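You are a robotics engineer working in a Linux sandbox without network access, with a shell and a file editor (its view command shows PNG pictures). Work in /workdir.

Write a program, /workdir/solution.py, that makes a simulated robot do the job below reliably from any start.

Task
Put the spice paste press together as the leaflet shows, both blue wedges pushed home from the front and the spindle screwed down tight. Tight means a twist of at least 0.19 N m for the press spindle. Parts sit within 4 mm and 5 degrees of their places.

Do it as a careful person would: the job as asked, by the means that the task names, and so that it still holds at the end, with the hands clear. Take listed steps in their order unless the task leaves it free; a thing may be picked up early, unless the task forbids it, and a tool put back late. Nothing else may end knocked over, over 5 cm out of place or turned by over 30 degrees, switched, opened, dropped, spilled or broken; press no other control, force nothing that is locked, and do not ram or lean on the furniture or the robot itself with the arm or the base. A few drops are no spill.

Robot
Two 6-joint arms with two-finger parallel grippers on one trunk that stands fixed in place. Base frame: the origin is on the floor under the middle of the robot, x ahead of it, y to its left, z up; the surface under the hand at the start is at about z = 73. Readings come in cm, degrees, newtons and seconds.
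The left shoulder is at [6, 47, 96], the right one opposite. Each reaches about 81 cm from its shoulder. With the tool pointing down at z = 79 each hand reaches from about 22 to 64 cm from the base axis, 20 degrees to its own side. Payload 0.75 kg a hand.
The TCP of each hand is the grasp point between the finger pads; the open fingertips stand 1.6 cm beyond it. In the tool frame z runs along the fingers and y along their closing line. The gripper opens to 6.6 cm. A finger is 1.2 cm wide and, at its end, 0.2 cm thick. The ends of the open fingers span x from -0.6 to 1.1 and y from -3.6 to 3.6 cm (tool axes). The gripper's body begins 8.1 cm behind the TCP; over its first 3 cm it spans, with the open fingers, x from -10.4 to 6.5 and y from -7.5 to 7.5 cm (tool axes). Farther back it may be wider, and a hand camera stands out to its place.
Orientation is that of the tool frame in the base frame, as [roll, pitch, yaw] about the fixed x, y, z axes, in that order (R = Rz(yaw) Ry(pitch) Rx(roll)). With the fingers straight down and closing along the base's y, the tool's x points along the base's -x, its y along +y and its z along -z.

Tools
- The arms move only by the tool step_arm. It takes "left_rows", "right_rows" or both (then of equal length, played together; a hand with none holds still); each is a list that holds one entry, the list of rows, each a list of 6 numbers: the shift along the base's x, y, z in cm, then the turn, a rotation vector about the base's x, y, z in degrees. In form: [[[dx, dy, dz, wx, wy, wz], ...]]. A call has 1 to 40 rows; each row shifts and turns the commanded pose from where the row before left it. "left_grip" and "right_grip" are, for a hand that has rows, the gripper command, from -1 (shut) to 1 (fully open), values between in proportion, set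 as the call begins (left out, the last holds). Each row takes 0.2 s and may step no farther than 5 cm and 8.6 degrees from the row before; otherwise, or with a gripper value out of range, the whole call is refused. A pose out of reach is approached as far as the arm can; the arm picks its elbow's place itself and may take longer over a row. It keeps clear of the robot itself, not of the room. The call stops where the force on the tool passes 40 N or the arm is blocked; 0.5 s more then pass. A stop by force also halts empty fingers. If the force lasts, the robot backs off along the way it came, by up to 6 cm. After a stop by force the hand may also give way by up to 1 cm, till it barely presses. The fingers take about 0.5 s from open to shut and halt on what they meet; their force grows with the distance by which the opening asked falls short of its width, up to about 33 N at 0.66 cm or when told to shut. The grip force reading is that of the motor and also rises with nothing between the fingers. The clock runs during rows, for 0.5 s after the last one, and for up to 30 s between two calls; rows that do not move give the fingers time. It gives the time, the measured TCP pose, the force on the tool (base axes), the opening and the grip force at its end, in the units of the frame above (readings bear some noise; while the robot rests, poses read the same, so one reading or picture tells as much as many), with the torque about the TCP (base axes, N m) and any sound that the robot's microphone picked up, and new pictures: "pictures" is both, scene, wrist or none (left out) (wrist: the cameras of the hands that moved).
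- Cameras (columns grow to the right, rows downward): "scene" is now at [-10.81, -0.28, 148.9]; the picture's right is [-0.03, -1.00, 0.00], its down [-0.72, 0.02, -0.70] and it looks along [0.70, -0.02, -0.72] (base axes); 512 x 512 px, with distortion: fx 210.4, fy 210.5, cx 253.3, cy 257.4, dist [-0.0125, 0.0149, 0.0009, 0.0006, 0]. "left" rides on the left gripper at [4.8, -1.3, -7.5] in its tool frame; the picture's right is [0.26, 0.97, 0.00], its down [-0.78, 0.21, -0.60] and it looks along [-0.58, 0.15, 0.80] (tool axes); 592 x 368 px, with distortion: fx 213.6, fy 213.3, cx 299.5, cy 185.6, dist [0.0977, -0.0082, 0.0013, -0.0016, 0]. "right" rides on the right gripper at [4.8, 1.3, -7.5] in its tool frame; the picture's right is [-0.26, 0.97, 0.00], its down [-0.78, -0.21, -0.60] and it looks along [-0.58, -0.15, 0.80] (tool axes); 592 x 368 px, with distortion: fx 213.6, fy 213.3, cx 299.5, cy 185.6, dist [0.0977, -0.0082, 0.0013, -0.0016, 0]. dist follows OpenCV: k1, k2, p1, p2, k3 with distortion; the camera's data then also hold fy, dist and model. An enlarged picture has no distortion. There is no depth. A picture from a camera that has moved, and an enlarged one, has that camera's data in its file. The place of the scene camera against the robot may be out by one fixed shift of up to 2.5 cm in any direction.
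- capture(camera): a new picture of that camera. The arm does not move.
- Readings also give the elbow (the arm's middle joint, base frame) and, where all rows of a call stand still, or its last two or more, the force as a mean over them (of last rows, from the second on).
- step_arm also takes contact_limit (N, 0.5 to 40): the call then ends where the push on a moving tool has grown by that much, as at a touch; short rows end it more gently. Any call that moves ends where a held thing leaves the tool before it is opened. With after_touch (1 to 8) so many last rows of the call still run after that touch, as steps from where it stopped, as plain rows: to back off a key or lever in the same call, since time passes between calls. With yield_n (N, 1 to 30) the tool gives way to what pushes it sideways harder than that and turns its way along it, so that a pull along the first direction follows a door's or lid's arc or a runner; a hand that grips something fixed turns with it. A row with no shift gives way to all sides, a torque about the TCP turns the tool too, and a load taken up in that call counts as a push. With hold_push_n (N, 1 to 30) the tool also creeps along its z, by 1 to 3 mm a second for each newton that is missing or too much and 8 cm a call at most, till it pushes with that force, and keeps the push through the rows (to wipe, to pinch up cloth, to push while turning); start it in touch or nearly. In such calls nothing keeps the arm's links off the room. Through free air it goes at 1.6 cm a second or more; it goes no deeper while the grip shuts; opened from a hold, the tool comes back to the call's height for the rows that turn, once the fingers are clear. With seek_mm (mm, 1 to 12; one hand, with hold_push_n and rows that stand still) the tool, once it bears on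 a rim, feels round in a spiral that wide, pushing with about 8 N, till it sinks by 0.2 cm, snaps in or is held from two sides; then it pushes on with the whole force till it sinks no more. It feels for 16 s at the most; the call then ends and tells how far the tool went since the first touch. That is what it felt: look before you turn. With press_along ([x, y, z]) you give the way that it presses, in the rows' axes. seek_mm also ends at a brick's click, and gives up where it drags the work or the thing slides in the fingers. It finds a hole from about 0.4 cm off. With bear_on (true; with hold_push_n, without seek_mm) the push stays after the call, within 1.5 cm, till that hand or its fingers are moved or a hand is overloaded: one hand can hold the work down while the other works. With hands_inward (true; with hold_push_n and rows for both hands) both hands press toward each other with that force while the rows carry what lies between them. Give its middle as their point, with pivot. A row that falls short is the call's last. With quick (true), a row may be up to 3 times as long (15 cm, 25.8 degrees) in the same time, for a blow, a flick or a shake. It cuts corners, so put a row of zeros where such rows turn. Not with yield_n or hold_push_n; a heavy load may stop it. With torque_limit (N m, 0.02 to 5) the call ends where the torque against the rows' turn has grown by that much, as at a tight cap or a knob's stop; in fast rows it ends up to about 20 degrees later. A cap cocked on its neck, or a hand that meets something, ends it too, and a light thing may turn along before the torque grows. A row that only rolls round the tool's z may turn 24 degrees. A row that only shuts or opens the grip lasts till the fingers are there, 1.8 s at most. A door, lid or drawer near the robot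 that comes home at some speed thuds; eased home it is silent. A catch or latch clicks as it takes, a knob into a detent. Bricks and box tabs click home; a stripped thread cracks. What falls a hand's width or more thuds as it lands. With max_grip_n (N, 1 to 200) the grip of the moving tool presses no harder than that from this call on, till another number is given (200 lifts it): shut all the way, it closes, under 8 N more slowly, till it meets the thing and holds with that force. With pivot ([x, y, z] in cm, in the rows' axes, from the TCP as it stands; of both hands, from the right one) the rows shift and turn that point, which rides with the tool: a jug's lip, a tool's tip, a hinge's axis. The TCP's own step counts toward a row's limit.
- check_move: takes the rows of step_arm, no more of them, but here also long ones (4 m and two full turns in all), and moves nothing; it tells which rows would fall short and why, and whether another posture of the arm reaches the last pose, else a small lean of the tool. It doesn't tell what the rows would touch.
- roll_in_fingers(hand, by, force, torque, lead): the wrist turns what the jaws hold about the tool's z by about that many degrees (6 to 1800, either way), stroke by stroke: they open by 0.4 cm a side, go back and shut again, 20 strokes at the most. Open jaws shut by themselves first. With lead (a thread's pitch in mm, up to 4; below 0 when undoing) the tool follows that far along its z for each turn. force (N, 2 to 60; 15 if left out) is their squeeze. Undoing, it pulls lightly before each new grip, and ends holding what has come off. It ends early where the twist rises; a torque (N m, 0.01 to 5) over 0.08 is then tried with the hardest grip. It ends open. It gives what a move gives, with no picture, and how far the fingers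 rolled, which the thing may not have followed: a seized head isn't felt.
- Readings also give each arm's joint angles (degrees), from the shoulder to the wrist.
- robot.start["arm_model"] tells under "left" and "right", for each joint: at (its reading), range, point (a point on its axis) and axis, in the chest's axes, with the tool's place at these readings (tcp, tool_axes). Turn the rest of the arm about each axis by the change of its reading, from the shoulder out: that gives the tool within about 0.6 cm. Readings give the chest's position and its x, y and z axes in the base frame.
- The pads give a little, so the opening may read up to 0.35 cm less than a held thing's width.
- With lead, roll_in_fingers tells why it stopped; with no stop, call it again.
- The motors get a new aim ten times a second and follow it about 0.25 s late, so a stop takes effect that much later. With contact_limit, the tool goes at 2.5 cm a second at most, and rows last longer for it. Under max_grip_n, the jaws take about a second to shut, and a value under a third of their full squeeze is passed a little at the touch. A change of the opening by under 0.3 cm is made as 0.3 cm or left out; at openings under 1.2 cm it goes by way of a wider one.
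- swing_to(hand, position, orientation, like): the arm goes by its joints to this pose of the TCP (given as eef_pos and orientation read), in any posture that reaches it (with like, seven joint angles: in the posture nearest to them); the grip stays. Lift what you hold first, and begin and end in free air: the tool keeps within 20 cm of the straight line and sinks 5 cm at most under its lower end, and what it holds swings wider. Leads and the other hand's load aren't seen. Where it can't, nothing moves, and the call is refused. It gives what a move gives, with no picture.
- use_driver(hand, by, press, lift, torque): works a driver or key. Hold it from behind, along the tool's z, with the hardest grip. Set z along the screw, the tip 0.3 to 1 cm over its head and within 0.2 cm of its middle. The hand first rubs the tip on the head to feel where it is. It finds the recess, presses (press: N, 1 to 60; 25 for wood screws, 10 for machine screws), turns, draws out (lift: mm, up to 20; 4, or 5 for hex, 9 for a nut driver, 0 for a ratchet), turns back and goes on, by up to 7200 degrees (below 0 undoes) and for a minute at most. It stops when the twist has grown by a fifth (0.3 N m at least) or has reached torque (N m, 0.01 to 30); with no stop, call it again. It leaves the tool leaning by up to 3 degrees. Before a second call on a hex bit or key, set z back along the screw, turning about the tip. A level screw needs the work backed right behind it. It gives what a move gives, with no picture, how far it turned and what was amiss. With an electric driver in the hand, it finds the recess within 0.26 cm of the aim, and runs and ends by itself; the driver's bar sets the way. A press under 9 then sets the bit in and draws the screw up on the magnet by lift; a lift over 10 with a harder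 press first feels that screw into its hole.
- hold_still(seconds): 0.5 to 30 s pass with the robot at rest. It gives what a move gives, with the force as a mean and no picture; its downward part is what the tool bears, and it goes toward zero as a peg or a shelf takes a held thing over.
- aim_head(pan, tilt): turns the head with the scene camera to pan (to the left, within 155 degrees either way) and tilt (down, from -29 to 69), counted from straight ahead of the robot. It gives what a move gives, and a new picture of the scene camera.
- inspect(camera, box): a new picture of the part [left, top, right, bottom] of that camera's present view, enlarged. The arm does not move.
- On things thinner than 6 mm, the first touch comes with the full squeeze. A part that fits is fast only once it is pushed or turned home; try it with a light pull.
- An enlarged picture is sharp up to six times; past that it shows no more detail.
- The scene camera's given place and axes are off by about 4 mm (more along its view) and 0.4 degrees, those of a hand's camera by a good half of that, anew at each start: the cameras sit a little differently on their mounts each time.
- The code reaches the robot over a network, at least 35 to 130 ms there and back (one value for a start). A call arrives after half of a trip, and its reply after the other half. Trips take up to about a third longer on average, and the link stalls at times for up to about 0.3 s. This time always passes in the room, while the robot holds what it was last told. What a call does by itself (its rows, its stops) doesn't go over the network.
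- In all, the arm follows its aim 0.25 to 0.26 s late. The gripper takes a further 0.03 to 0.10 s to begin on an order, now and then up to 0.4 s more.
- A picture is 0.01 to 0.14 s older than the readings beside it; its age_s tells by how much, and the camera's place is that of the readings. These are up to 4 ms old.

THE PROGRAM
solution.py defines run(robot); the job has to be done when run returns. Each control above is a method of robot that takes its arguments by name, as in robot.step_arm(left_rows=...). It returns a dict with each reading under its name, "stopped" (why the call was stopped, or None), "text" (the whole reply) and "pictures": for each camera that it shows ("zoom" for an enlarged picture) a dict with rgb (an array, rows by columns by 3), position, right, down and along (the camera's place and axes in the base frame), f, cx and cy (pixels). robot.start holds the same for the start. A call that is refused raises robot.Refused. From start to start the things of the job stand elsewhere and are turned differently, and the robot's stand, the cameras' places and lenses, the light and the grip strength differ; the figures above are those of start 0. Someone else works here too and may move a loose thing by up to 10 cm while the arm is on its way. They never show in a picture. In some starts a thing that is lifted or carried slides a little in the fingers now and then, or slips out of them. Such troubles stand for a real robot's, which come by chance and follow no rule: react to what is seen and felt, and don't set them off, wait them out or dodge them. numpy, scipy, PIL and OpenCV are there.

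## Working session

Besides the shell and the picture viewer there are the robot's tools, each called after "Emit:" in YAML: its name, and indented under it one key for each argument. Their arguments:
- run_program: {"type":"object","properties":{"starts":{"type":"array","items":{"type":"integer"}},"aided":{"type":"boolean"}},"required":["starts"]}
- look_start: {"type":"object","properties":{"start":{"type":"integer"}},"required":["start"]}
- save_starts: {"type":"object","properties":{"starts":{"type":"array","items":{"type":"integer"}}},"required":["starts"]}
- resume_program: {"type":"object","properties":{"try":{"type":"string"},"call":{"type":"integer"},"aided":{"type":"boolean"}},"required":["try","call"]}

Start 0 reads:
time: 0.0
left_eef_pos: [38.06, 17.3, 100.02]
left_orientation: [179.5, -0.5, 179.9]
left_force: [0.1, 0.3, -0.2]
left_wrist_torque: [-0.02, -0.03, 0.0]
left_width: 6.6
left_gripper_force: 0.1
left_joint angles: [42.8, 16.3, 0.0, 79.8, 0.0, 84.7, 42.6]
left_elbow: [16.41, 37.42, 123.08]
right_eef_pos: [32.61, -13.77, 104.63]
right_orientation: [-179.4, -0.4, -179.9]
right_force: [0.8, 0.0, -0.4]
right_wrist_torque: [0.05, 0.0, 0.02]
right_width: 6.6
right_gripper_force: 0.1
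right_joint angles: [51.3, 13.6, 0.0, 74.8, 0.0, 92.3, 51.1]
right_elbow: [14.0, -37.01, 123.79]
chest position: [0.0, 0.01, 96.0]
chest axes: [[1.0, -0.0002, 0.0], [0.0002, 1.0, 0.0], [0.0, 0.0, 1.0]]
head pan, tilt: [-1.6, 45.9]
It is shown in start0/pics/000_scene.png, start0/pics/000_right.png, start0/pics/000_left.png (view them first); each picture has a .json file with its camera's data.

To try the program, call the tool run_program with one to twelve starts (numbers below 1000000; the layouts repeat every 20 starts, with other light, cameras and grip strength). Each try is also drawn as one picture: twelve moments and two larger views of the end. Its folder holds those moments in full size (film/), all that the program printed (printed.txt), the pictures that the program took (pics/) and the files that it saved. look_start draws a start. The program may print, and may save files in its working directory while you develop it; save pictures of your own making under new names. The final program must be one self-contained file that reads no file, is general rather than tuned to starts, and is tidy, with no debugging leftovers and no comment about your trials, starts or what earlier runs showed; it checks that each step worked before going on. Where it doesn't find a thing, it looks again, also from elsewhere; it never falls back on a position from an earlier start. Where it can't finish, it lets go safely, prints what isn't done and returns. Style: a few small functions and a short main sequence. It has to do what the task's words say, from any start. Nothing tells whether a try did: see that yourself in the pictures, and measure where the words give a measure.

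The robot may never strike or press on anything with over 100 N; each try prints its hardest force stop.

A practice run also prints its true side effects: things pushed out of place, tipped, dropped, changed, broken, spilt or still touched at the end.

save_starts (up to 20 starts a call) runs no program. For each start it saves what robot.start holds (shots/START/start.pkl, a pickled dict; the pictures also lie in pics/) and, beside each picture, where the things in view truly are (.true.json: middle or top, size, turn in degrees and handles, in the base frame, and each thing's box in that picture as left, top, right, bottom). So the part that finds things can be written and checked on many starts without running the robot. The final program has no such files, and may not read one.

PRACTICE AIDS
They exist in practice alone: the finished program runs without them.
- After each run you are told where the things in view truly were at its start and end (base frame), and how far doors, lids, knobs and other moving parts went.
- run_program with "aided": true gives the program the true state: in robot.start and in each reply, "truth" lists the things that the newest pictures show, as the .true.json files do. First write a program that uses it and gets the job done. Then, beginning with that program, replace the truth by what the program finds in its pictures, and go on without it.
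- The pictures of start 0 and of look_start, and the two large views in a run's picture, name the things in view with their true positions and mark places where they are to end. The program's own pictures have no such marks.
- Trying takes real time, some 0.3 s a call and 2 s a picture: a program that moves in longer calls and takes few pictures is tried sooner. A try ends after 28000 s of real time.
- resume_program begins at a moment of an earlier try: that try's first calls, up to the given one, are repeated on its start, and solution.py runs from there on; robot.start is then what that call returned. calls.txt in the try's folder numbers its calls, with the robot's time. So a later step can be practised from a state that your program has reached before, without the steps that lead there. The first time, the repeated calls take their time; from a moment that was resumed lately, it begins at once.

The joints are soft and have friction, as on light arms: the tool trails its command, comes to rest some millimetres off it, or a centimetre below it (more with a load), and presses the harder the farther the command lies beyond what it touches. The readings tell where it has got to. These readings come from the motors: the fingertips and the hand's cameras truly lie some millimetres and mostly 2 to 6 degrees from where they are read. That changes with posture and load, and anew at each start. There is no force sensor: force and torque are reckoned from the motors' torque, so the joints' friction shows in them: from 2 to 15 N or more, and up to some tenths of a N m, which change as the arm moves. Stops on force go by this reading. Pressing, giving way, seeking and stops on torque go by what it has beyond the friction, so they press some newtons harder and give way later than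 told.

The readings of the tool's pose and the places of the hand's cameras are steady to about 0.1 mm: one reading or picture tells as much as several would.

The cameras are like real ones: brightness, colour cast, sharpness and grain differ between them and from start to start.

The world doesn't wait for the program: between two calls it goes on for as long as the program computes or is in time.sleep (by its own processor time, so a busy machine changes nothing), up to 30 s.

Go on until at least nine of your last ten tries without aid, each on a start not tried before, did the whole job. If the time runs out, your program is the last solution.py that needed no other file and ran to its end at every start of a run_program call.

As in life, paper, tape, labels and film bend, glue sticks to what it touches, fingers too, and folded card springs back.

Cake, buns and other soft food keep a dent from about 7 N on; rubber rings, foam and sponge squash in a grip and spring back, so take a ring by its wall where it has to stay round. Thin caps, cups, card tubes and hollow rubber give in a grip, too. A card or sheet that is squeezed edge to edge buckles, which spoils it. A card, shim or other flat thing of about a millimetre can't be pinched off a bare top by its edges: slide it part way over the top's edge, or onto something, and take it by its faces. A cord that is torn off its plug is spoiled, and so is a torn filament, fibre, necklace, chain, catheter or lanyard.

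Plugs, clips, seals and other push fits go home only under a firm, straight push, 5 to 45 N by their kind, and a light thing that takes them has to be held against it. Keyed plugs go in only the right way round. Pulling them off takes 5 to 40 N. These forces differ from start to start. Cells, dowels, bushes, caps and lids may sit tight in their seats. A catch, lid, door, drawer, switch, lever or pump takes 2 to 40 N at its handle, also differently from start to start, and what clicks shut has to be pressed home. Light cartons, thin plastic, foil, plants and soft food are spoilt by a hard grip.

```bash
cd /workdir; ls -laR . | head -50; cat start0/pics/*.json; nproc; free -g; python3 -c "import cv2, numpy, scipy; print(cv2.__version__, numpy.__version__, scipy.__version__)"
```

```text
.:
total 16
drwxr-xr-x  4 agent agent 4096 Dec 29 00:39 .
drwxr-xr-x 22 root  root  4096 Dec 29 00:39 ..
drwxr-xr-x  2 agent agent 4096 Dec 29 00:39 pics
drwxr-xr-x  3 agent agent 4096 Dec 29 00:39 start0

./pics:
total 8
drwxr-xr-x 2 agent agent 4096 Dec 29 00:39 .
drwxr-xr-x 4 agent agent 4096 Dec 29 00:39 ..

./start0:
total 12
drwxr-xr-x 3 agent agent 4096 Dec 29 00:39 .
drwxr-xr-x 4 agent agent 4096 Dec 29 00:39 ..
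drwxr-xr-x 2 agent agent 4096 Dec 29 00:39 pics

./start0/pics:
total 956
drwxr-xr-x 2 agent agent   4096 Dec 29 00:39 .
drwxr-xr-x 3 agent agent   4096 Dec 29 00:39 ..
-rw-r--r-- 1 agent agent    271 Jan  1  1970 000_left.json
-rw-r--r-- 1 agent agent 278003 Jan  1  1970 000_left.png
-rw-r--r-- 1 agent agent    276 Jan  1  1970 000_right.json
-rw-r--r-- 1 agent agent 327838 Jan  1  1970 000_right.png
-rw-r--r-- 1 agent agent    275 Jan  1  1970 000_scene.json
-rw-r--r-- 1 agent agent 347110 Jan  1  1970 000_scene.png
{"position": [33.35, 16.0, 107.57], "right": [-0.2537, 0.9672, 0.0116], "down": [0.7815, 0.1979, 0.5917], "along": [0.57, 0.1592, -0.8061], "f": 213.6, "cx": 299.5, "cy": 185.6, "fy": 213.3, "dist": [0.0977, -0.0082, 0.0013, -0.0016, 0], "model": "radial", "age_s": 0.02}{"position": [27.91, -12.39, 112.15], "right": [0.2538, 0.9672, -0.01], "down": [0.7806, -0.1987, 0.5927], "along": [0.5713, -0.1583, -0.8054], "f": 213.6, "cx": 299.5, "cy": 185.6, "fy": 213.3, "dist": [0.0977, -0.0082, 0.0013, -0.0016, 0], "model": "radial", "age_s": 0.017}{"position": [-10.81, -0.28, 148.9], "right": [-0.0284, -0.9996, 0.0], "down": [-0.7172, 0.0204, -0.6965], "along": [0.6962, -0.0198, -0.7175], "f": 210.4, "cx": 253.3, "cy": 257.4, "fy": 210.5, "dist": [-0.0125, 0.0149, 0.0009, 0.0006, 0], "model": "radial", "age_s": 0.016}2
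               total        used        free      shared  buff/cache   available
Mem:               3           0           3           0           0           3
Swap:              0           0           0
4.12.0 2.3.5 1.16.1
```

View /workdir/start0/pics/000_scene.png

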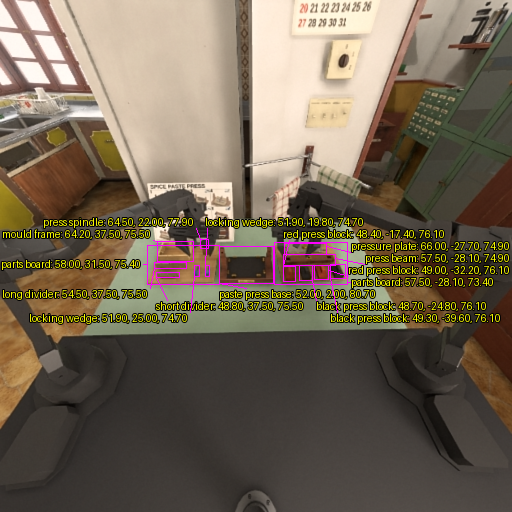

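View /workdir/start0/pics/000_right.png

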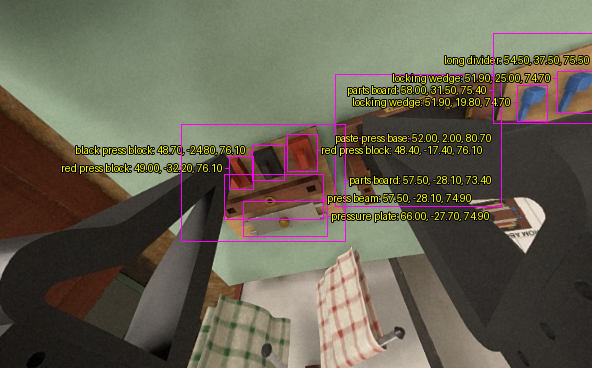

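View /workdir/start0/pics/000_left.png

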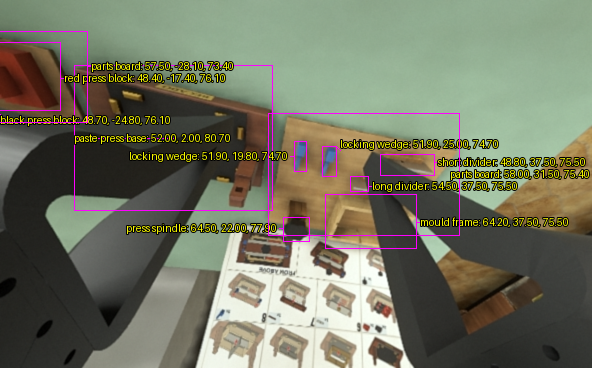

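Emit:
save_starts:
  starts: [0,1,2,3,4,5,6,7,8,9,10,11,12,13,14,15,16,17,18,19]

```text
shots/0: start.pkl, pics/000_scene.true.json, pics/000_right.true.json, pics/000_left.true.json
shots/1: start.pkl, pics/000_scene.true.json, pics/000_right.true.json, pics/000_left.true.json
shots/2: start.pkl, pics/000_scene.true.json, pics/000_right.true.json, pics/000_left.true.json
shots/3: start.pkl, pics/000_scene.true.json, pics/000_right.true.json, pics/000_left.true.json
shots/4: start.pkl, pics/000_scene.true.json, pics/000_right.true.json, pics/000_left.true.json
shots/5: start.pkl, pics/000_scene.true.json, pics/000_right.true.json, pics/000_left.true.json
shots/6: start.pkl, pics/000_scene.true.json, pics/000_right.true.json, pics/000_left.true.json
shots/7: start.pkl, pics/000_scene.true.json, pics/000_right.true.json, pics/000_left.true.json
shots/8: start.pkl, pics/000_scene.true.json, pics/000_right.true.json, pics/000_left.true.json
shots/9: start.pkl, pics/000_scene.true.json, pics/000_right.true.json, pics/000_left.true.json
shots/10: start.pkl, pics/000_scene.true.json, pics/000_right.true.json, pics/000_left.true.json
shots/11: start.pkl, pics/000_scene.true.json, pics/000_right.true.json, pics/000_left.true.json
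shots/12: start.pkl, pics/000_scene.true.json, pics/000_right.true.json, pics/000_left.true.json
shots/13: start.pkl, pics/000_scene.true.json, pics/000_right.true.json, pics/000_left.true.json
shots/14: start.pkl, pics/000_scene.true.json, pics/000_right.true.json, pics/000_left.true.json
shots/15: start.pkl, pics/000_scene.true.json, pics/000_right.true.json, pics/000_left.true.json
shots/16: start.pkl, pics/000_scene.true.json, pics/000_right.true.json, pics/000_left.true.json
shots/17: start.pkl, pics/000_scene.true.json, pics/000_right.true.json, pics/000_left.true.json
shots/18: start.pkl, pics/000_scene.true.json, pics/000_right.true.json, pics/000_left.true.json
shots/19: start.pkl, pics/000_scene.true.json, pics/000_right.true.json, pics/000_left.true.json
```

Emit:
look_start:
  start: 1

```text
time: 0.0
left_eef_pos: [28.17, 6.95, 106.27]
left_orientation: [179.4, -0.3, 180.0]
left_force: [-0.4, -0.2, 0.5]
left_wrist_torque: [0.01, 0.03, -0.02]
left_width: 6.6
left_gripper_force: 0.0
left_joint angles: [61.0, 21.1, 0.0, 60.5, 0.0, 99.2, 61.0]
left_elbow: [13.91, 32.69, 121.88]
right_eef_pos: [31.0, -17.18, 105.4]
right_orientation: [-179.5, -0.4, -180.0]
right_force: [0.0, 0.7, -0.1]
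right_wrist_torque: [-0.01, -0.01, 0.01]
right_width: 6.6
right_gripper_force: 0.1
right_joint angles: [50.0, 6.2, 0.0, 83.5, 0.1, 91.0, 49.9]
right_elbow: [11.9, -40.02, 125.19]
chest position: [0.01, -0.0, 96.0]
chest axes: [[1.0, -0.0002, 0.0], [0.0002, 1.0, 0.0], [0.0, 0.0, 1.0]]
head pan, tilt: [-4.2, 53.1]
pictures: runs/002_start1/pics/000_scene.png, runs/002_start1/pics/000_right.png, runs/002_start1/pics/000_left.png
```

```bash
cd /workdir; cat shots/0/pics/000_scene.true.json; echo; python3 -c "
import pickle
d=pickle.load(open('shots/0/start.pkl','rb'))
for k,v in d.items():
    if k=='pictures':
        for c,p in v.items():
            print(c,{a:(b.shape if hasattr(b,'shape') and a=='rgb' else b) for a,b in p.items()})
    else: print(k,':',v)
"
```

```text
{"time_s": 0.0, "things": [{"name": "paste press base", "centre": [52.0, 2.0, 80.7], "size": [24.0, 14.0, 15.4], "yaw": -90.0, "tilt": 0, "foot_top_z": [73.0, 88.4], "box": [219, 246, 273, 283]}, {"name": "mould frame", "centre": [64.2, 37.5, 75.5], "size": [15.0, 10.4, 3.4], "yaw": -90.0, "tilt": 0, "foot_top_z": [73.8, 77.2], "box": [157, 241, 193, 261]}, {"name": "long divider", "centre": [54.5, 37.5, 75.5], "size": [14.1, 0.4, 3.4], "yaw": -90.0, "tilt": 0, "foot_top_z": [73.8, 77.2], "box": [154, 262, 186, 268]}, {"name": "short divider", "centre": [48.8, 37.5, 75.5], "size": [9.5, 0.4, 3.4], "yaw": -90.0, "tilt": 0, "foot_top_z": [73.8, 77.2], "box": [156, 272, 179, 277]}, {"name": "red press block", "centre": [48.4, -17.4, 76.1], "size": [6.3, 4.0, 4.6], "yaw": 2.0, "tilt": 0, "foot_top_z": [73.8, 78.4], "box": [283, 266, 295, 281]}, {"name": "red press block", "centre": [49.0, -32.2, 76.1], "size": [6.3, 4.0, 4.6], "yaw": 2.0, "tilt": 0, "foot_top_z": [73.8, 78.4], "box": [314, 265, 328, 279]},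 {"name": "black press block", "centre": [48.7, -24.8, 76.1], "size": [6.3, 4.0, 4.6], "yaw": 2.0, "tilt": 0, "foot_top_z": [73.8, 78.4], "box": [299, 265, 312, 280]}, {"name": "black press block", "centre": [49.3, -39.6, 76.1], "size": [6.3, 4.0, 4.6], "yaw": 2.0, "tilt": 0, "foot_top_z": [73.8, 78.4], "box": [330, 264, 345, 278]}, {"name": "pressure plate", "centre": [66.0, -27.7, 74.9], "size": [21.6, 6.6, 2.3], "yaw": -88.0, "tilt": 0, "foot_top_z": [73.8, 76.1], "box": [284, 243, 326, 254]}, {"name": "press beam", "centre": [57.5, -28.1, 74.9], "size": [24.4, 4.0, 2.3], "yaw": -88.0, "tilt": 0, "foot_top_z": [73.8, 76.1], "box": [283, 254, 335, 265]}, {"name": "locking wedge", "centre": [51.9, 25.0, 74.7], "size": [1.4, 5.8, 1.9], "yaw": -90.0, "tilt": 0, "foot_top_z": [73.8, 75.7], "box": [194, 265, 199, 276]}, {"name": "locking wedge", "centre": [51.9, 19.8, 74.7], "size": [1.4, 5.8, 1.9], "yaw": -90.0, "tilt": 0, "foot_top_z": [73.8, 75.7], "box": [205, 265, 209, 276]}, {"name": "press spindle", "centre": [64.5, 22.0, 77.9], "size": [4.9, 4.4, 6.2], "yaw": -90.0, "tilt": 0, "foot_top_z": [74.8, 81.0], "box": [200, 239, 208, 248]}, {"name": "parts board", "centre": [58.0, 31.5, 75.4], "size": [30.0, 25.0, 4.8], "yaw": -90.0, "tilt": 0, "foot_top_z": [73.0, 77.8], "box": [147, 245, 219, 284]}, {"name": "parts board", "centre": [57.5, -28.1, 73.4], "size": [30.0, 25.0, 0.8], "yaw": -88.0, "tilt": 0, "foot_top_z": [73.0, 73.8], "box": [274, 242, 347, 284]}]}
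stopped : None
text : time: 0.0
left_eef_pos: [38.06, 17.3, 100.02]
left_orientation: [179.5, -0.5, 179.9]
left_force: [0.1, 0.3, -0.2]
left_wrist_torque: [-0.02, -0.03, 0.0]
left_width: 6.6
left_gripper_force: 0.1
left_joint angles: [42.8, 16.3, 0.0, 79.8, 0.0, 84.7, 42.6]
left_elbow: [16.41, 37.42, 123.08]
right_eef_pos: [32.61, -13.77, 104.63]
right_orientation: [-179.4, -0.4, -179.9]
right_force: [0.8, 0.0, -0.4]
right_wrist_torque: [0.05, 0.0, 0.02]
right_width: 6.6
right_gripper_force: 0.1
right_joint angles: [51.3, 13.6, 0.0, 74.8, 0.0, 92.3, 51.1]
right_elbow: [14.0, -37.01, 123.79]
chest position: [0.0, 0.01, 96.0]
chest axes: [[1.0, -0.0002, 0.0], [0.0002, 1.0, 0.0], [0.0, 0.0, 1.0]]
head pan, tilt: [-1.6, 45.9]
time : 0.0
left_eef_pos : [38.06, 17.3, 100.02]
left_orientation : [179.5, -0.5, 179.9]
left_force : [0.1, 0.3, -0.2]
left_wrist_torque : [-0.02, -0.03, 0.0]
left_width : 6.6
left_gripper_force : 0.1
left_joint angles : [42.8, 16.3, 0.0, 79.8, 0.0, 84.7, 42.6]
left_elbow : [16.41, 37.42, 123.08]
right_eef_pos : [32.61, -13.77, 104.63]
right_orientation : [-179.4, -0.4, -179.9]
right_force : [0.8, 0.0, -0.4]
right_wrist_torque : [0.05, 0.0, 0.02]
right_width : 6.6
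right_gripper_force : 0.1
right_joint angles : [51.3, 13.6, 0.0, 74.8, 0.0, 92.3, 51.1]
right_elbow : [14.0, -37.01, 123.79]
chest position : [0.0, 0.01, 96.0]
chest axes : [[1.0, -0.0002, 0.0], [0.0002, 1.0, 0.0], [0.0, 0.0, 1.0]]
head pan, tilt : [-1.6, 45.9]
scene {'position': array([-10.81,  -0.28, 148.9 ]), 'right': array([-0.0284, -0.9996,  0.    ]), 'down': array([-0.7172,  0.0204, -0.6965]), 'along': array([ 0.6962, -0.0198, -0.7175]), 'f': 210.4, 'cx': 253.3, 'cy': 257.4, 'fy': 210.5, 'dist': array([-0.0125,  0.0149,  0.0009,  0.0006,  0.    ]), 'model': 'radial', 'age_s': 0.016, 'rgb': (512, 512, 3)}
right {'position': array([ 27.91, -12.39, 112.15]), 'right': array([ 0.2538,  0.9672, -0.01  ]), 'down': array([ 0.7806, -0.1987,  0.5927]), 'along': array([ 0.5713, -0.1583, -0.8054]), 'f': 213.6, 'cx': 299.5, 'cy': 185.6, 'fy': 213.3, 'dist': array([ 0.0977, -0.0082,  0.0013, -0.0016,  0.    ]), 'model': 'radial', 'age_s': 0.017, 'rgb': (368, 592, 3)}
left {'position': array([ 33.35,  16.  , 107.57]), 'right': array([-0.2537,  0.9672,  0.0116]), 'down': array([0.7815, 0.1979, 0.5917]), 'along': array([ 0.57  ,  0.1592, -0.8061]), 'f': 213.6, 'cx': 299.5, 'cy': 185.6, 'fy': 213.3, 'dist': array([ 0.0977, -0.0082,  0.0013, -0.0016,  0.    ]), 'model': 'radial', 'age_s': 0.02, 'rgb': (368, 592, 3)}
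arm_model : {'left': {'at': [42.79, 16.26, 0.0, 79.75, 0.03, 84.72, 42.62], 'range': [[-175.0, 175.0], [-104.0, 70.0], [0.0, 0.0], [2.0, 178.0], [-175.0, 175.0], [-105.0, 126.0], [-175.0, 175.0]], 'point': [[6.0, 47.0, -4.8], [6.0, 47.0, 0.0], [6.0, 47.0, 0.0], [16.36, 37.41, 27.13], [30.96, 23.9, 25.04], [38.26, 17.14, 23.99], [38.15, 17.23, 13.52]], 'axis': [[0.0, 0.0, -1.0], [0.6793, 0.7339, 0.0], [0.0, 0.0, 0.0], [0.6793, 0.7339, 0.0], [-0.7298, 0.6755, 0.1048], [0.6792, 0.7339, -0.0005], [0.0097, -0.0083, 0.9999]], 'slides': [False, False, False, False, False, False, False], 'tcp': [38.07, 17.31, 4.02], 'tool_axes': [[-1.0, 0.0021, 0.0089], [0.0021, 1.0, 0.0083], [-0.0089, 0.0083, -0.9999]]}, 'right': {'at': [51.31, 13.6, 0.0, 74.81, 0.01, 92.32, 51.14], 'range': [[-175.0, 175.0], [-104.0, 70.0], [0.0, 0.0], [2.0, 178.0], [-175.0, 175.0], [-105.0, 126.0], [-175.0, 175.0]], 'point': [[6.0, -47.0, -4.81], [6.0, -47.0, 0.0], [6.0, -47.0, 0.0], [14.03, -36.98, 27.76], [26.52, -21.37, 28.31], [32.77, -13.57, 28.59], [32.69, -13.67, 18.12]], 'axis': [[0.0, 0.0, 1.0], [-0.7806, 0.6251, 0.0], [0.0, 0.0, 0.0], [-0.7806, 0.6251, 0.0], [0.6248, 0.7803, 0.0278], [-0.7806, 0.6251, 0.0002], [-0.0081, -0.0098, -0.9999]], 'slides': [False, False, False, False, False, False, False], 'tcp': [32.62, -13.77, 8.62], 'tool_axes': [[-1.0, -0.0022, 0.0073], [-0.0023, 1.0, -0.0098], [-0.0073, -0.0098, -0.9999]]}}
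```

View /workdir/runs/002_start1/pics/000_scene.png

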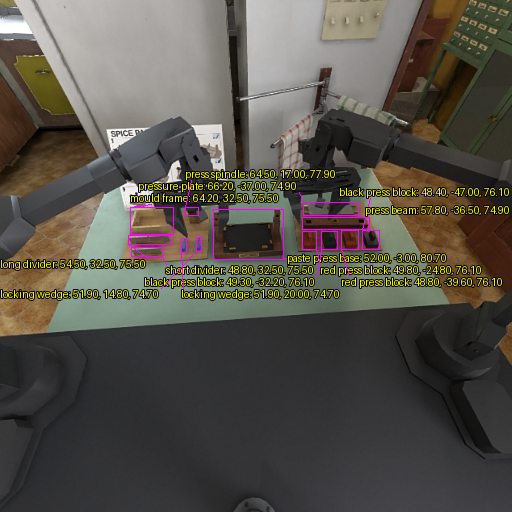

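```bash
cd /workdir; python3 -c "
import json,pickle
for s in range(20):
    d=json.load(open(f'shots/{s}/pics/000_scene.true.json'))
    st=pickle.load(open(f'shots/{s}/start.pkl','rb'))
    print('---',s, st['left_eef_pos'], st['right_eef_pos'], st['pictures']['scene']['position'], st['chest position'], st['head pan, tilt'])
    print('; '.join(f\"{t['name'][:12]} {t['centre']} {t['yaw']}\" for t in d['things']))
"
```

```text
--- 0 [38.06, 17.3, 100.02] [32.61, -13.77, 104.63] [-10.81  -0.28 148.9 ] [0.0, 0.01, 96.0] [-1.6, 45.9]
paste press  [52.0, 2.0, 80.7] -90.0; mould frame [64.2, 37.5, 75.5] -90.0; long divider [54.5, 37.5, 75.5] -90.0; short divide [48.8, 37.5, 75.5] -90.0; red press bl [48.4, -17.4, 76.1] 2.0; red press bl [49.0, -32.2, 76.1] 2.0; black press  [48.7, -24.8, 76.1] 2.0; black press  [49.3, -39.6, 76.1] 2.0; pressure pla [66.0, -27.7, 74.9] -88.0; press beam [57.5, -28.1, 74.9] -88.0; locking wedg [51.9, 25.0, 74.7] -90.0; locking wedg [51.9, 19.8, 74.7] -90.0; press spindl [64.5, 22.0, 77.9] -90.0; parts board [58.0, 31.5, 75.4] -90.0; parts board [57.5, -28.1, 73.4] -88.0
--- 1 [28.17, 6.95, 106.27] [31.0, -17.18, 105.4] [-11.74  -0.66 147.71] [0.01, -0.0, 96.0] [-4.2, 53.1]
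paste press  [52.0, -3.0, 80.7] -90.0; mould frame [64.2, 32.5, 75.5] -90.0; long divider [54.5, 32.5, 75.5] -90.0; short divide [48.8, 32.5, 75.5] -90.0; red press bl [49.8, -24.8, 76.1] -4.0; red press bl [48.8, -39.6, 76.1] -4.0; black press  [49.3, -32.2, 76.1] -4.0; black press  [48.4, -47.0, 76.1] -4.0; pressure pla [66.2, -37.0, 74.9] -94.0; press beam [57.8, -36.5, 74.9] -94.0; locking wedg [51.9, 20.0, 74.7] -90.0; locking wedg [51.9, 14.8, 74.7] -90.0; press spindl [64.5, 17.0, 77.9] -90.0
--- 2 [31.71, 15.78, 107.36] [39.5, -13.63, 95.99] [-9.960e+00  1.200e-01  1.504e+02] [-0.01, 0.01, 96.02] [0.7, 37.5]
paste press  [52.0, 2.0, 80.7] -90.0; mould frame [64.2, 37.5, 75.5] -90.0; long divider [54.5, 37.5, 75.5] -90.0; short divide [48.8, 37.5, 75.5] -90.0; red press bl [48.3, -17.2, 76.1] 4.0; red press bl [49.2, -32.0, 76.1] 4.0; black press  [48.8, -24.6, 76.1] 4.0; black press  [49.7, -39.4, 76.1] 4.0; pressure pla [66.2, -27.2, 74.9] -86.0; press beam [57.7, -27.8, 74.9] -86.0; locking wedg [51.9, 25.0, 74.7] -90.0; locking wedg [51.9, 19.8, 74.7] -90.0; press spindl [64.5, 22.0, 77.9] -90.0; parts board [57.7, -27.8, 73.4] -86.0
--- 3 [39.15, 26.77, 102.69] [32.65, -13.61, 100.69] [-10.43   0.75 149.56] [0.01, 0.01, 96.01] [4.2, 42.1]
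paste press  [52.0, 7.0, 80.7] -90.0; mould frame [64.2, 42.5, 75.5] -90.0; long divider [54.5, 42.5, 75.5] -90.0; short divide [48.8, 42.5, 75.5] -90.0; red press bl [50.3, -14.6, 76.1] -7.0; red press bl [48.4, -29.3, 76.1] -7.0; black press  [49.4, -21.9, 76.1] -7.0; black press  [47.5, -36.6, 76.1] -7.0; pressure pla [65.9, -27.8, 74.9] -97.0; press beam [57.5, -26.7, 74.9] -97.0; locking wedg [51.9, 30.0, 74.7] -90.0; locking wedg [51.9, 24.8, 74.7] -90.0; press spindl [64.5, 27.0, 77.9] -90.0; parts board [58.0, 36.5, 75.4] -90.0; parts board [57.5, -26.7, 73.4] -97.0
--- 4 [37.87, 17.75, 100.48] [26.61, -11.45, 106.91] [ -9.71   0.58 150.98] [-0.0, -0.01, 96.01] [3.0, 34.5]
paste press  [57.0, 2.0, 80.7] -90.0; mould frame [69.2, 37.5, 75.5] -90.0; long divider [59.5, 37.5, 75.5] -90.0; short divide [53.8, 37.5, 75.5] -90.0; red press bl [53.8, -17.9, 76.1] -2.0; red press bl [53.3, -32.7, 76.1] -2.0; black press  [53.5, -25.3, 76.1] -2.0; black press  [53.0, -40.1, 76.1] -2.0; pressure pla [70.6, -29.6, 74.9] -92.0; press beam [62.1, -29.3, 74.9] -92.0; locking wedg [56.9, 25.0, 74.7] -90.0; locking wedg [56.9, 19.8, 74.7] -90.0; press spindl [69.5, 22.0, 77.9] -90.0; parts board [63.0, 31.5, 75.4] -90.0
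--- 5 [26.52, 11.74, 107.33] [32.24, -14.7, 100.54] [-1.0370e+01  1.3000e-01  1.4963e+02] [-0.0, 0.01, 95.99] [0.7, 41.7]
paste press  [52.0, 2.0, 80.7] -90.0; mould frame [64.2, 37.5, 75.5] -90.0; long divider [54.5, 37.5, 75.5] -90.0; short divide [48.8, 37.5, 75.5] -90.0; red press bl [48.5, -17.0, 76.1] -1.0; red press bl [48.3, -31.8, 76.1] -1.0; black press  [48.4, -24.4, 76.1] -1.0; black press  [48.2, -39.2, 76.1] -1.0; pressure pla [65.5, -28.3, 74.9] -91.0; press beam [57.0, -28.2, 74.9] -91.0; locking wedg [51.9, 25.0, 74.7] -90.0; locking wedg [51.9, 19.8, 74.7] -90.0; press spindl [64.5, 22.0, 77.9] -90.0; parts board [57.0, -28.2, 73.4] -91.0
--- 6 [36.27, 20.9, 105.63] [27.76, -8.44, 107.53] [-10.27   0.98 149.87] [0.01, -0.0, 96.0] [5.3, 40.4]
paste press  [52.0, 2.0, 80.7] -90.0; mould frame [64.7, 40.3, 75.5] -90.0; long divider [55.0, 40.2, 75.5] -90.0; short divide [49.3, 40.2, 75.5] -90.0; red press bl [49.3, -16.4, 76.1] 0.0; red press bl [49.3, -31.2, 76.1] 0.0; black press  [49.3, -23.8, 76.1] 0.0; black press  [49.3, -38.6, 76.1] 0.0; pressure pla [66.5, -27.5, 74.9] -90.0; press beam [58.0, -27.5, 74.9] -90.0; locking wedg [52.5, 27.7, 74.7] -90.0; locking wedg [52.5, 22.5, 74.7] -90.0; press spindl [65.1, 24.8, 77.9] -90.0; parts board [58.6, 34.3, 75.4] -90.0
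--- 7 [27.71, 8.67, 106.48] [38.19, -17.04, 99.44] [ -9.63  -1.06 151.29] [-0.01, 0.01, 96.0] [-5.4, 32.9]
paste press  [57.0, -3.0, 80.7] -90.0; mould frame [69.2, 32.5, 75.5] -90.0; long divider [59.5, 32.5, 75.5] -90.0; short divide [53.8, 32.5, 75.5] -90.0; red press bl [54.4, -22.9, 76.1] -3.0; red press bl [53.5, -37.7, 76.1] -3.0; black press  [54.0, -30.3, 76.1] -3.0; black press  [53.1, -45.1, 76.1] -3.0; pressure pla [70.9, -35.0, 74.9] -93.0; press beam [62.5, -34.5, 74.9] -93.0; locking wedg [56.9, 20.0, 74.7] -90.0; locking wedg [56.9, 14.8, 74.7] -90.0; press spindl [69.5, 17.0, 77.9] -90.0; parts board [62.5, -34.5, 73.4] -93.0
--- 8 [32.3, 72.21, 105.4] [39.14, -14.58, 95.96] [-10.89  -0.26 148.78] [-0.01, 0.01, 96.0] [-1.5, 46.5]
paste press  [57.0, 2.0, 80.7] -90.0; mould frame [69.2, 37.5, 75.5] -90.0; long divider [59.5, 37.5, 75.5] -90.0; short divide [53.8, 37.5, 75.5] -90.0; red press bl [54.3, -19.2, 76.1] -5.0; red press bl [53.0, -34.0, 76.1] -5.0; black press  [53.7, -26.6, 76.1] -5.0; black press  [52.4, -41.3, 76.1] -5.0; pressure pla [70.5, -31.8, 74.9] -95.0; press beam [62.0, -31.0, 74.9] -95.0; locking wedg [56.9, 25.0, 74.7] -90.0; locking wedg [56.9, 19.8, 74.7] -90.0; press spindl [69.5, 22.0, 77.9] -90.0; parts board [62.0, -31.0, 73.4] -95.0
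--- 9 [31.18, 16.98, 105.1] [33.14, -12.39, 101.92] [-1.0630e+01  1.0000e-02  1.4918e+02] [0.01, 0.0, 96.01] [0.0, 44.2]
paste press  [52.0, 7.0, 80.7] -90.0; mould frame [64.2, 42.5, 75.5] -90.0; long divider [54.5, 42.5, 75.5] -90.0; short divide [48.8, 42.5, 75.5] -90.0; red press bl [49.4, -13.2, 76.1] -2.0; red press bl [48.9, -28.0, 76.1] -2.0; black press  [49.1, -20.6, 76.1] -2.0; black press  [48.7, -35.4, 76.1] -2.0; pressure pla [66.2, -24.9, 74.9] -92.0; press beam [57.7, -24.6, 74.9] -92.0; locking wedg [51.9, 30.0, 74.7] -90.0; locking wedg [51.9, 24.8, 74.7] -90.0; press spindl [64.5, 27.0, 77.9] -90.0; parts board [57.7, -24.6, 73.4] -92.0
--- 10 [31.71, 15.73, 107.68] [28.53, -5.25, 106.25] [-11.14   0.75 148.48] [0.01, -0.0, 96.01] [4.5, 48.4]
paste press  [52.0, 7.0, 80.7] -90.0; mould frame [64.2, 42.5, 75.5] -90.0; long divider [54.5, 42.5, 75.5] -90.0; short divide [48.8, 42.5, 75.5] -90.0; red press bl [48.8, -12.5, 76.1] -2.0; red press bl [48.3, -27.3, 76.1] -2.0; black press  [48.6, -19.9, 76.1] -2.0; black press  [48.0, -34.7, 76.1] -2.0; pressure pla [65.6, -24.2, 74.9] -92.0; press beam [57.1, -23.9, 74.9] -92.0; locking wedg [51.9, 30.0, 74.7] -90.0; locking wedg [51.9, 24.8, 74.7] -90.0; press spindl [64.5, 27.0, 77.9] -90.0
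--- 11 [32.41, 14.2, 100.34] [27.56, -8.92, 105.55] [-10.28  -0.21 149.77] [-0.0, 0.01, 96.01] [-1.2, 41.0]
paste press  [57.0, 2.0, 80.7] -90.0; mould frame [69.2, 37.5, 75.5] -90.0; long divider [59.5, 37.5, 75.5] -90.0; short divide [53.8, 37.5, 75.5] -90.0; red press bl [55.2, -17.7, 76.1] -7.0; red press bl [53.4, -32.4, 76.1] -7.0; black press  [54.3, -25.1, 76.1] -7.0; black press  [52.5, -39.7, 76.1] -7.0; pressure pla [70.9, -30.7, 74.9] -97.0; press beam [62.5, -29.7, 74.9] -97.0; locking wedg [56.9, 25.0, 74.7] -90.0; locking wedg [56.9, 19.8, 74.7] -90.0; press spindl [69.5, 22.0, 77.9] -90.0; parts board [63.0, 31.5, 75.4] -90.0
--- 12 [33.18, 12.41, 102.65] [33.02, -12.82, 104.75] [-1.1500e+01  8.0000e-02  1.4797e+02] [-0.01, 0.01, 96.0] [0.4, 51.4]
paste press  [52.0, 2.0, 80.7] -90.0; mould frame [64.2, 37.5, 75.5] -90.0; long divider [54.5, 37.5, 75.5] -90.0; short divide [48.8, 37.5, 75.5] -90.0; red press bl [49.3, -16.4, 76.1] 0.0; red press bl [49.3, -31.2, 76.1] 0.0; black press  [49.3, -23.8, 76.1] 0.0; black press  [49.3, -38.6, 76.1] 0.0; pressure pla [66.5, -27.5, 74.9] -90.0; press beam [58.0, -27.5, 74.9] -90.0; locking wedg [51.9, 25.0, 74.7] -90.0; locking wedg [51.9, 19.8, 74.7] -90.0; press spindl [64.5, 22.0, 77.9] -90.0; parts board [58.0, 31.5, 75.4] -90.0; parts board [58.0, -27.5, 73.4] -90.0
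--- 13 [33.44, 11.73, 101.45] [36.49, -20.47, 100.8] [-1.1320e+01 -9.0000e-02  1.4819e+02] [0.01, 0.01, 96.0] [-0.6, 50.1]
paste press  [52.0, -3.0, 80.7] -90.0; mould frame [64.2, 32.5, 75.5] -90.0; long divider [54.5, 32.5, 75.5] -90.0; short divide [48.8, 32.5, 75.5] -90.0; red press bl [49.4, -24.4, 76.1] -2.0; red press bl [49.0, -39.2, 76.1] -2.0; black press  [49.2, -31.8, 76.1] -2.0; black press  [48.8, -46.6, 76.1] -2.0; pressure pla [66.3, -35.9, 74.9] -92.0; press beam [57.8, -35.7, 74.9] -92.0; locking wedg [51.9, 20.0, 74.7] -90.0; locking wedg [51.9, 14.8, 74.7] -90.0; press spindl [64.5, 17.0, 77.9] -90.0; parts board [57.8, -35.7, 73.4] -92.0; parts board [58.0, 26.5, 75.4] -90.0
--- 14 [33.43, 11.69, 99.26] [27.71, -8.53, 107.9] [ -9.96   0.16 150.39] [-0.01, -0.01, 96.02] [0.8, 37.6]
paste press  [57.0, 2.0, 80.7] -90.0; mould frame [69.2, 37.5, 75.5] -90.0; long divider [59.5, 37.5, 75.5] -90.0; short divide [53.8, 37.5, 75.5] -90.0; red press bl [54.4, -20.3, 76.1] -1.0; red press bl [54.1, -35.0, 76.1] -1.0; black press  [54.3, -27.7, 76.1] -1.0; black press  [54.0, -42.4, 76.1] -1.0; pressure pla [71.4, -31.7, 74.9] -91.0; press beam [62.9, -31.5, 74.9] -91.0; locking wedg [56.9, 25.0, 74.7] -90.0; locking wedg [56.9, 19.8, 74.7] -90.0; press spindl [69.5, 22.0, 77.9] -90.0; parts board [63.0, 31.5, 75.4] -90.0
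--- 15 [36.29, 20.84, 101.83] [27.14, -10.08, 106.9] [-10.08   0.18 150.17] [0.0, -0.0, 96.01] [1.0, 38.8]
paste press  [52.0, 2.0, 80.7] -90.0; mould frame [64.2, 37.5, 75.5] -90.0; long divider [54.5, 37.5, 75.5] -90.0; short divide [48.8, 37.5, 75.5] -90.0; red press bl [49.3, -16.4, 76.1] 0.0; red press bl [49.3, -31.2, 76.1] 0.0; black press  [49.3, -23.8, 76.1] 0.0; black press  [49.3, -38.6, 76.1] 0.0; pressure pla [66.5, -27.5, 74.9] -90.0; press beam [58.0, -27.5, 74.9] -90.0; locking wedg [51.9, 25.0, 74.7] -90.0; locking wedg [51.9, 19.8, 74.7] -90.0; press spindl [64.5, 22.0, 77.9] -90.0; parts board [58.0, 31.5, 75.4] -90.0
--- 16 [37.16, 19.24, 101.81] [32.02, -15.15, 104.77] [-1.0330e+01  8.0000e-02  1.4968e+02] [-0.03, 0.01, 96.0] [0.4, 41.5]
paste press  [52.0, 2.0, 80.7] -90.0; mould frame [64.2, 37.5, 75.5] -90.0; long divider [54.5, 37.5, 75.5] -90.0; short divide [48.8, 37.5, 75.5] -90.0; red press bl [49.3, -16.4, 76.1] 0.0; red press bl [49.3, -31.2, 76.1] 0.0; black press  [49.3, -23.8, 76.1] 0.0; black press  [49.3, -38.6, 76.1] 0.0; pressure pla [66.5, -27.5, 74.9] -90.0; press beam [58.0, -27.5, 74.9] -90.0; locking wedg [51.9, 25.0, 74.7] -90.0; locking wedg [51.9, 19.8, 74.7] -90.0; press spindl [64.5, 22.0, 77.9] -90.0; parts board [58.0, 31.5, 75.4] -90.0; parts board [58.0, -27.5, 73.4] -90.0
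--- 17 [32.4, 72.07, 103.84] [33.79, -10.68, 103.7] [ -9.71  -1.04 151.08] [-0.01, -0.01, 96.01] [-5.4, 33.9]
paste press  [57.0, 2.0, 80.7] -90.0; mould frame [69.2, 37.5, 75.5] -90.0; long divider [59.5, 37.5, 75.5] -90.0; short divide [53.8, 37.5, 75.5] -90.0; red press bl [55.0, -19.9, 76.1] -8.0; red press bl [53.0, -34.5, 76.1] -8.0; black press  [54.0, -27.2, 76.1] -8.0; black press  [52.0, -41.9, 76.1] -8.0; pressure pla [70.5, -33.2, 74.9] -98.0; press beam [62.1, -32.0, 74.9] -98.0; locking wedg [56.9, 25.0, 74.7] -90.0; locking wedg [56.9, 19.8, 74.7] -90.0; press spindl [69.5, 22.0, 77.9] -90.0
--- 18 [31.21, 16.84, 107.9] [37.32, -18.8, 98.65] [-10.48  -0.33 149.43] [-0.01, 0.01, 96.0] [-1.9, 42.9]
paste press  [52.0, 2.0, 80.7] -90.0; mould frame [64.2, 37.5, 75.5] -90.0; long divider [54.5, 37.5, 75.5] -90.0; short divide [48.8, 37.5, 75.5] -90.0; red press bl [49.3, -16.4, 76.1] 0.0; red press bl [49.3, -31.2, 76.1] 0.0; black press  [49.3, -23.8, 76.1] 0.0; black press  [49.3, -38.6, 76.1] 0.0; pressure pla [66.5, -27.5, 74.9] -90.0; press beam [58.0, -27.5, 74.9] -90.0; locking wedg [51.9, 25.0, 74.7] -90.0; locking wedg [51.9, 19.8, 74.7] -90.0; press spindl [64.5, 22.0, 77.9] -90.0; parts board [58.0, -27.5, 73.4] -90.0
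--- 19 [30.97, 17.25, 105.87] [32.18, -14.67, 104.59] [-10.9   -0.19 148.76] [0.02, 0.01, 96.0] [-1.1, 46.7]
paste press  [52.0, 2.0, 80.7] -90.0; mould frame [64.2, 37.5, 75.5] -90.0; long divider [54.5, 37.5, 75.5] -90.0; short divide [48.8, 37.5, 75.5] -90.0; red press bl [49.3, -16.4, 76.1] 0.0; red press bl [49.3, -31.2, 76.1] 0.0; black press  [49.3, -23.8, 76.1] 0.0; black press  [49.3, -38.6, 76.1] 0.0; pressure pla [66.5, -27.5, 74.9] -90.0; press beam [58.0, -27.5, 74.9] -90.0; locking wedg [51.9, 25.0, 74.7] -90.0; locking wedg [51.9, 19.8, 74.7] -90.0; press spindl [64.5, 22.0, 77.9] -90.0; parts board [58.0, -27.5, 73.4] -90.0; parts board [58.0, 31.5, 75.4] -90.0
```

```bash
cd /workdir; cat > solution.py <<'EOF'
import numpy as np, pickle
from PIL import Image
def run(robot):
    r = robot.step_arm(left_rows=[[[-1,3,0.5,0,0,0]]*10], right_rows=[[[-1,-3,0.5,0,0,0]]*10], pictures="scene")
    print(r['text'])
    r = robot.aim_head(pan=10, tilt=40)
    print(r['text'])
    p = r['pictures']['scene']
    def proj(P):
        d = np.array(P)-p['position']
        z = d@p['along']
        return p['cx']+p['f']*(d@p['right'])/z, p['cy']+p['f']*(d@p['down'])/z
    for name,P,h in [('leaf',(78,30,88),50),('base',(52,2,78),42),('lb',(58,31,75),42),('rb',(57,-28,75),42)]:
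        u,v = proj(P)
        z = robot.inspect(camera='scene', box=[int(u-h),int(v-h),int(u+h),int(v+h)])
        print(z['text'])
        print({k:(v.shape if k=='rgb' else v) for k,v in z['pictures']['zoom'].items()})
EOF
```

```text
(no output)
```

Emit:
run_program:
  starts: [0]
  aided: true

```text
start 0: the program ran to its end; ended at 4 s after 6 calls; force stops 0; side effects: none; picture: runs/003_start0/film.png
truly, at the start (base frame, cm): paste press base middle [52.0, 2.0, 80.7], turned -90.0 degrees; mould frame middle [64.2, 37.5, 75.5], turned -90.0 degrees; long divider middle [54.5, 37.5, 75.5], turned -90.0 degrees; short divider middle [48.8, 37.5, 75.5], turned -90.0 degrees; red press block middle [48.4, -17.4, 76.1], turned 2.0 degrees; red press block middle [49.0, -32.2, 76.1], turned 2.0 degrees; black press block middle [48.7, -24.8, 76.1], turned 2.0 degrees; black press block middle [49.3, -39.6, 76.1], turned 2.0 degrees; pressure plate middle [66.0, -27.7, 74.9], turned -88.0 degrees; press beam middle [57.5, -28.1, 74.9], turned -88.0 degrees; locking wedge middle [51.9, 25.0, 74.7], turned -90.0 degrees; locking wedge middle [51.9, 19.8, 74.7], turned -90.0 degrees; press spindle middle [64.5, 22.0, 77.9], turned -90.0 degrees; parts board middle [58.0, 31.5, 75.4], turned -90.0 degrees; parts board middle [57.5, -28.1, 73.4], turned -88.0 degrees
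truly, at the end (base frame, cm): paste press base middle [52.0, 2.0, 80.7], turned -90.0 degrees; mould frame middle [64.2, 37.5, 75.5], turned -90.0 degrees; long divider middle [54.5, 37.5, 75.5], turned -90.0 degrees; short divider middle [48.8, 37.5, 75.5], turned -90.0 degrees; red press block middle [48.4, -17.4, 76.1], turned 2.0 degrees; red press block middle [49.0, -32.2, 76.1], turned 2.0 degrees; black press block middle [48.7, -24.8, 76.1], turned 2.0 degrees; black press block middle [49.3, -39.6, 76.1], turned 2.0 degrees; pressure plate middle [66.0, -27.7, 74.9], turned -88.0 degrees; press beam middle [57.5, -28.1, 74.9], turned -88.0 degrees; locking wedge middle [51.9, 25.0, 74.7], turned -90.0 degrees; locking wedge middle [51.9, 19.8, 74.7], turned -90.0 degrees; press spindle middle [64.5, 22.0, 77.9], turned -90.0 degrees
left_elbow: [-1.3, 46.91, 125.7]
right_eef_pos: [22.78, -43.52, 110.1]
right_orientation: [179.8, 0.0, -179.8]
right_force: [4.6, 1.9, 5.0]
right_wrist_torque: [0.05, -0.31, -0.02]
right_width: 6.6
right_gripper_force: 0.0
right_joint angles: [11.5, -34.8, 0.0, 113.2, 0.2, 101.7, 11.3]
right_elbow: [-6.0, -49.4, 124.01]
left joints allow a turn about the tool's z of: [170.0, -170.0]
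right joints allow a turn about the tool's z of: [160.0, -180.0]
chest position: [0.0, 0.01, 96.0]
chest axes: [[1.0, 0.0, 0.0], [0.0, 1.0, 0.0], [0.0, 0.0, 1.0]]
head pan, tilt: [-1.6, 45.9]
time: 3.8
left_eef_pos: [28.46, 47.27, 105.57]
left_orientation: [-179.6, -0.4, 180.0]
left_force: [6.8, -0.5, 2.6]
left_wrist_torque: [0.06, -0.17, 0.03]
left_width: 6.6
left_gripper_force: 0.1
left_joint angles: [-1.1, -25.2, 0.0, 115.5, 0.4, 90.2, -1.2]
left_elbow: [-1.39, 46.9, 125.72]
right_eef_pos: [22.73, -43.69, 110.08]
right_orientation: [179.8, -0.1, -180.0]
right_force: [5.3, 1.4, 3.3]
right_wrist_torque: [0.01, -0.26, -0.05]
right_width: 6.6
right_gripper_force: 0.1
right_joint angles: [10.9, -34.9, 0.0, 113.3, 0.2, 101.8, 11.0]
right_elbow: [-6.12, -49.29, 124.01]
chest position: [0.0, 0.01, 96.0]
chest axes: [[1.0, 0.0, 0.0], [0.0, 1.0, 0.0], [0.0, 0.0, 1.0]]
head pan, tilt: [10.0, 40.0]
5.10 times; it has an f, cx and cy of its own
{'position': array([-10.35,   1.83, 149.94]), 'right': array([ 0.1736, -0.9848,  0.    ]), 'down': array([-0.6333, -0.1117, -0.7658]), 'along': array([ 0.7542,  0.133 , -0.643 ]), 'f': 1073.8, 'cx': 380.6, 'cy': 370.8, 'age_s': 0.013, 'rgb': (512, 512, 3)}
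6.09 times; it has an f, cx and cy of its own
{'position': array([-10.35,   1.83, 149.94]), 'right': array([ 0.1737, -0.9848,  0.    ]), 'down': array([-0.6332, -0.1117, -0.7659]), 'along': array([ 0.7542,  0.133 , -0.643 ]), 'f': 1280.5, 'cx': 111.6, 'cy': 45.5, 'age_s': 0.017, 'rgb': (512, 512, 3)}
6.08 times; it has an f, cx and cy of its own
{'position': array([-10.35,   1.83, 149.94]), 'right': array([ 0.1737, -0.9848,  0.    ]), 'down': array([-0.6332, -0.1117, -0.7659]), 'along': array([ 0.7542,  0.133 , -0.643 ]), 'f': 1279.3, 'cx': 465.1, 'cy': 124.6, 'age_s': 0.043, 'rgb': (512, 512, 3)}
6.08 times; it has an f, cx and cy of its own
{'position': array([-10.35,   1.83, 149.94]), 'right': array([ 0.1737, -0.9848,  0.    ]), 'down': array([-0.6332, -0.1117, -0.7659]), 'along': array([ 0.7542,  0.133 , -0.643 ]), 'f': 1279.3, 'cx': -296.3, 'cy': 15.5, 'age_s': 0.013, 'rgb': (512, 512, 3)}
```

```bash
cd /workdir; ls -R runs/003_start0; cat runs/003_start0/calls.txt; head -30 runs/003_start0/printed.txt
```

```text
runs/003_start0:
calls.txt
film
film.png
pics
printed.txt
solution.py

runs/003_start0/film:
00_0s.png
01_0s.png
02_3s.png
03_3s.png
04_3s.png
05_3s.png
06_4s.png
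07_4s.png
08_4s.png
09_4s.png
10_4s.png
11_4s.png

runs/003_start0/pics:
000_left.json
000_left.png
000_right.json
000_right.png
000_scene.json
000_scene.png
001_scene.json
001_scene.png
002_scene.json
002_scene.png
003_zoom.json
003_zoom.png
004_zoom.json
004_zoom.png
005_zoom.json
005_zoom.png
006_zoom.json
006_zoom.png
1 2.6 s step_arm
2 3.8 s aim_head
3 3.8 s inspect
4 3.9 s inspect
5 4.0 s inspect
6 4.0 s inspect
time: 2.6
left_eef_pos: [28.52, 47.16, 105.58]
left_orientation: [-179.6, -0.4, 179.8]
left_force: [7.4, 0.3, 4.1]
left_wrist_torque: [0.03, -0.23, -0.01]
left_width: 6.6
left_gripper_force: 0.1
left_joint angles: [-0.8, -25.1, 0.0, 115.4, 0.4, 90.2, -1.0]
left_elbow: [-1.3, 46.91, 125.7]
right_eef_pos: [22.78, -43.52, 110.1]
right_orientation: [179.8, 0.0, -179.8]
right_force: [4.6, 1.9, 5.0]
right_wrist_torque: [0.05, -0.31, -0.02]
right_width: 6.6
right_gripper_force: 0.0
right_joint angles: [11.5, -34.8, 0.0, 113.2, 0.2, 101.7, 11.3]
right_elbow: [-6.0, -49.4, 124.01]
left joints allow a turn about the tool's z of: [170.0, -170.0]
right joints allow a turn about the tool's z of: [160.0, -180.0]
chest position: [0.0, 0.01, 96.0]
chest axes: [[1.0, 0.0, 0.0], [0.0, 1.0, 0.0], [0.0, 0.0, 1.0]]
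head pan, tilt: [-1.6, 45.9]
time: 3.8
left_eef_pos: [28.46, 47.27, 105.57]
left_orientation: [-179.6, -0.4, 180.0]
left_force: [6.8, -0.5, 2.6]
left_wrist_torque: [0.06, -0.17, 0.03]
left_width: 6.6
left_gripper_force: 0.1
left_joint angles: [-1.1, -25.2, 0.0, 115.5, 0.4, 90.2, -1.2]
```

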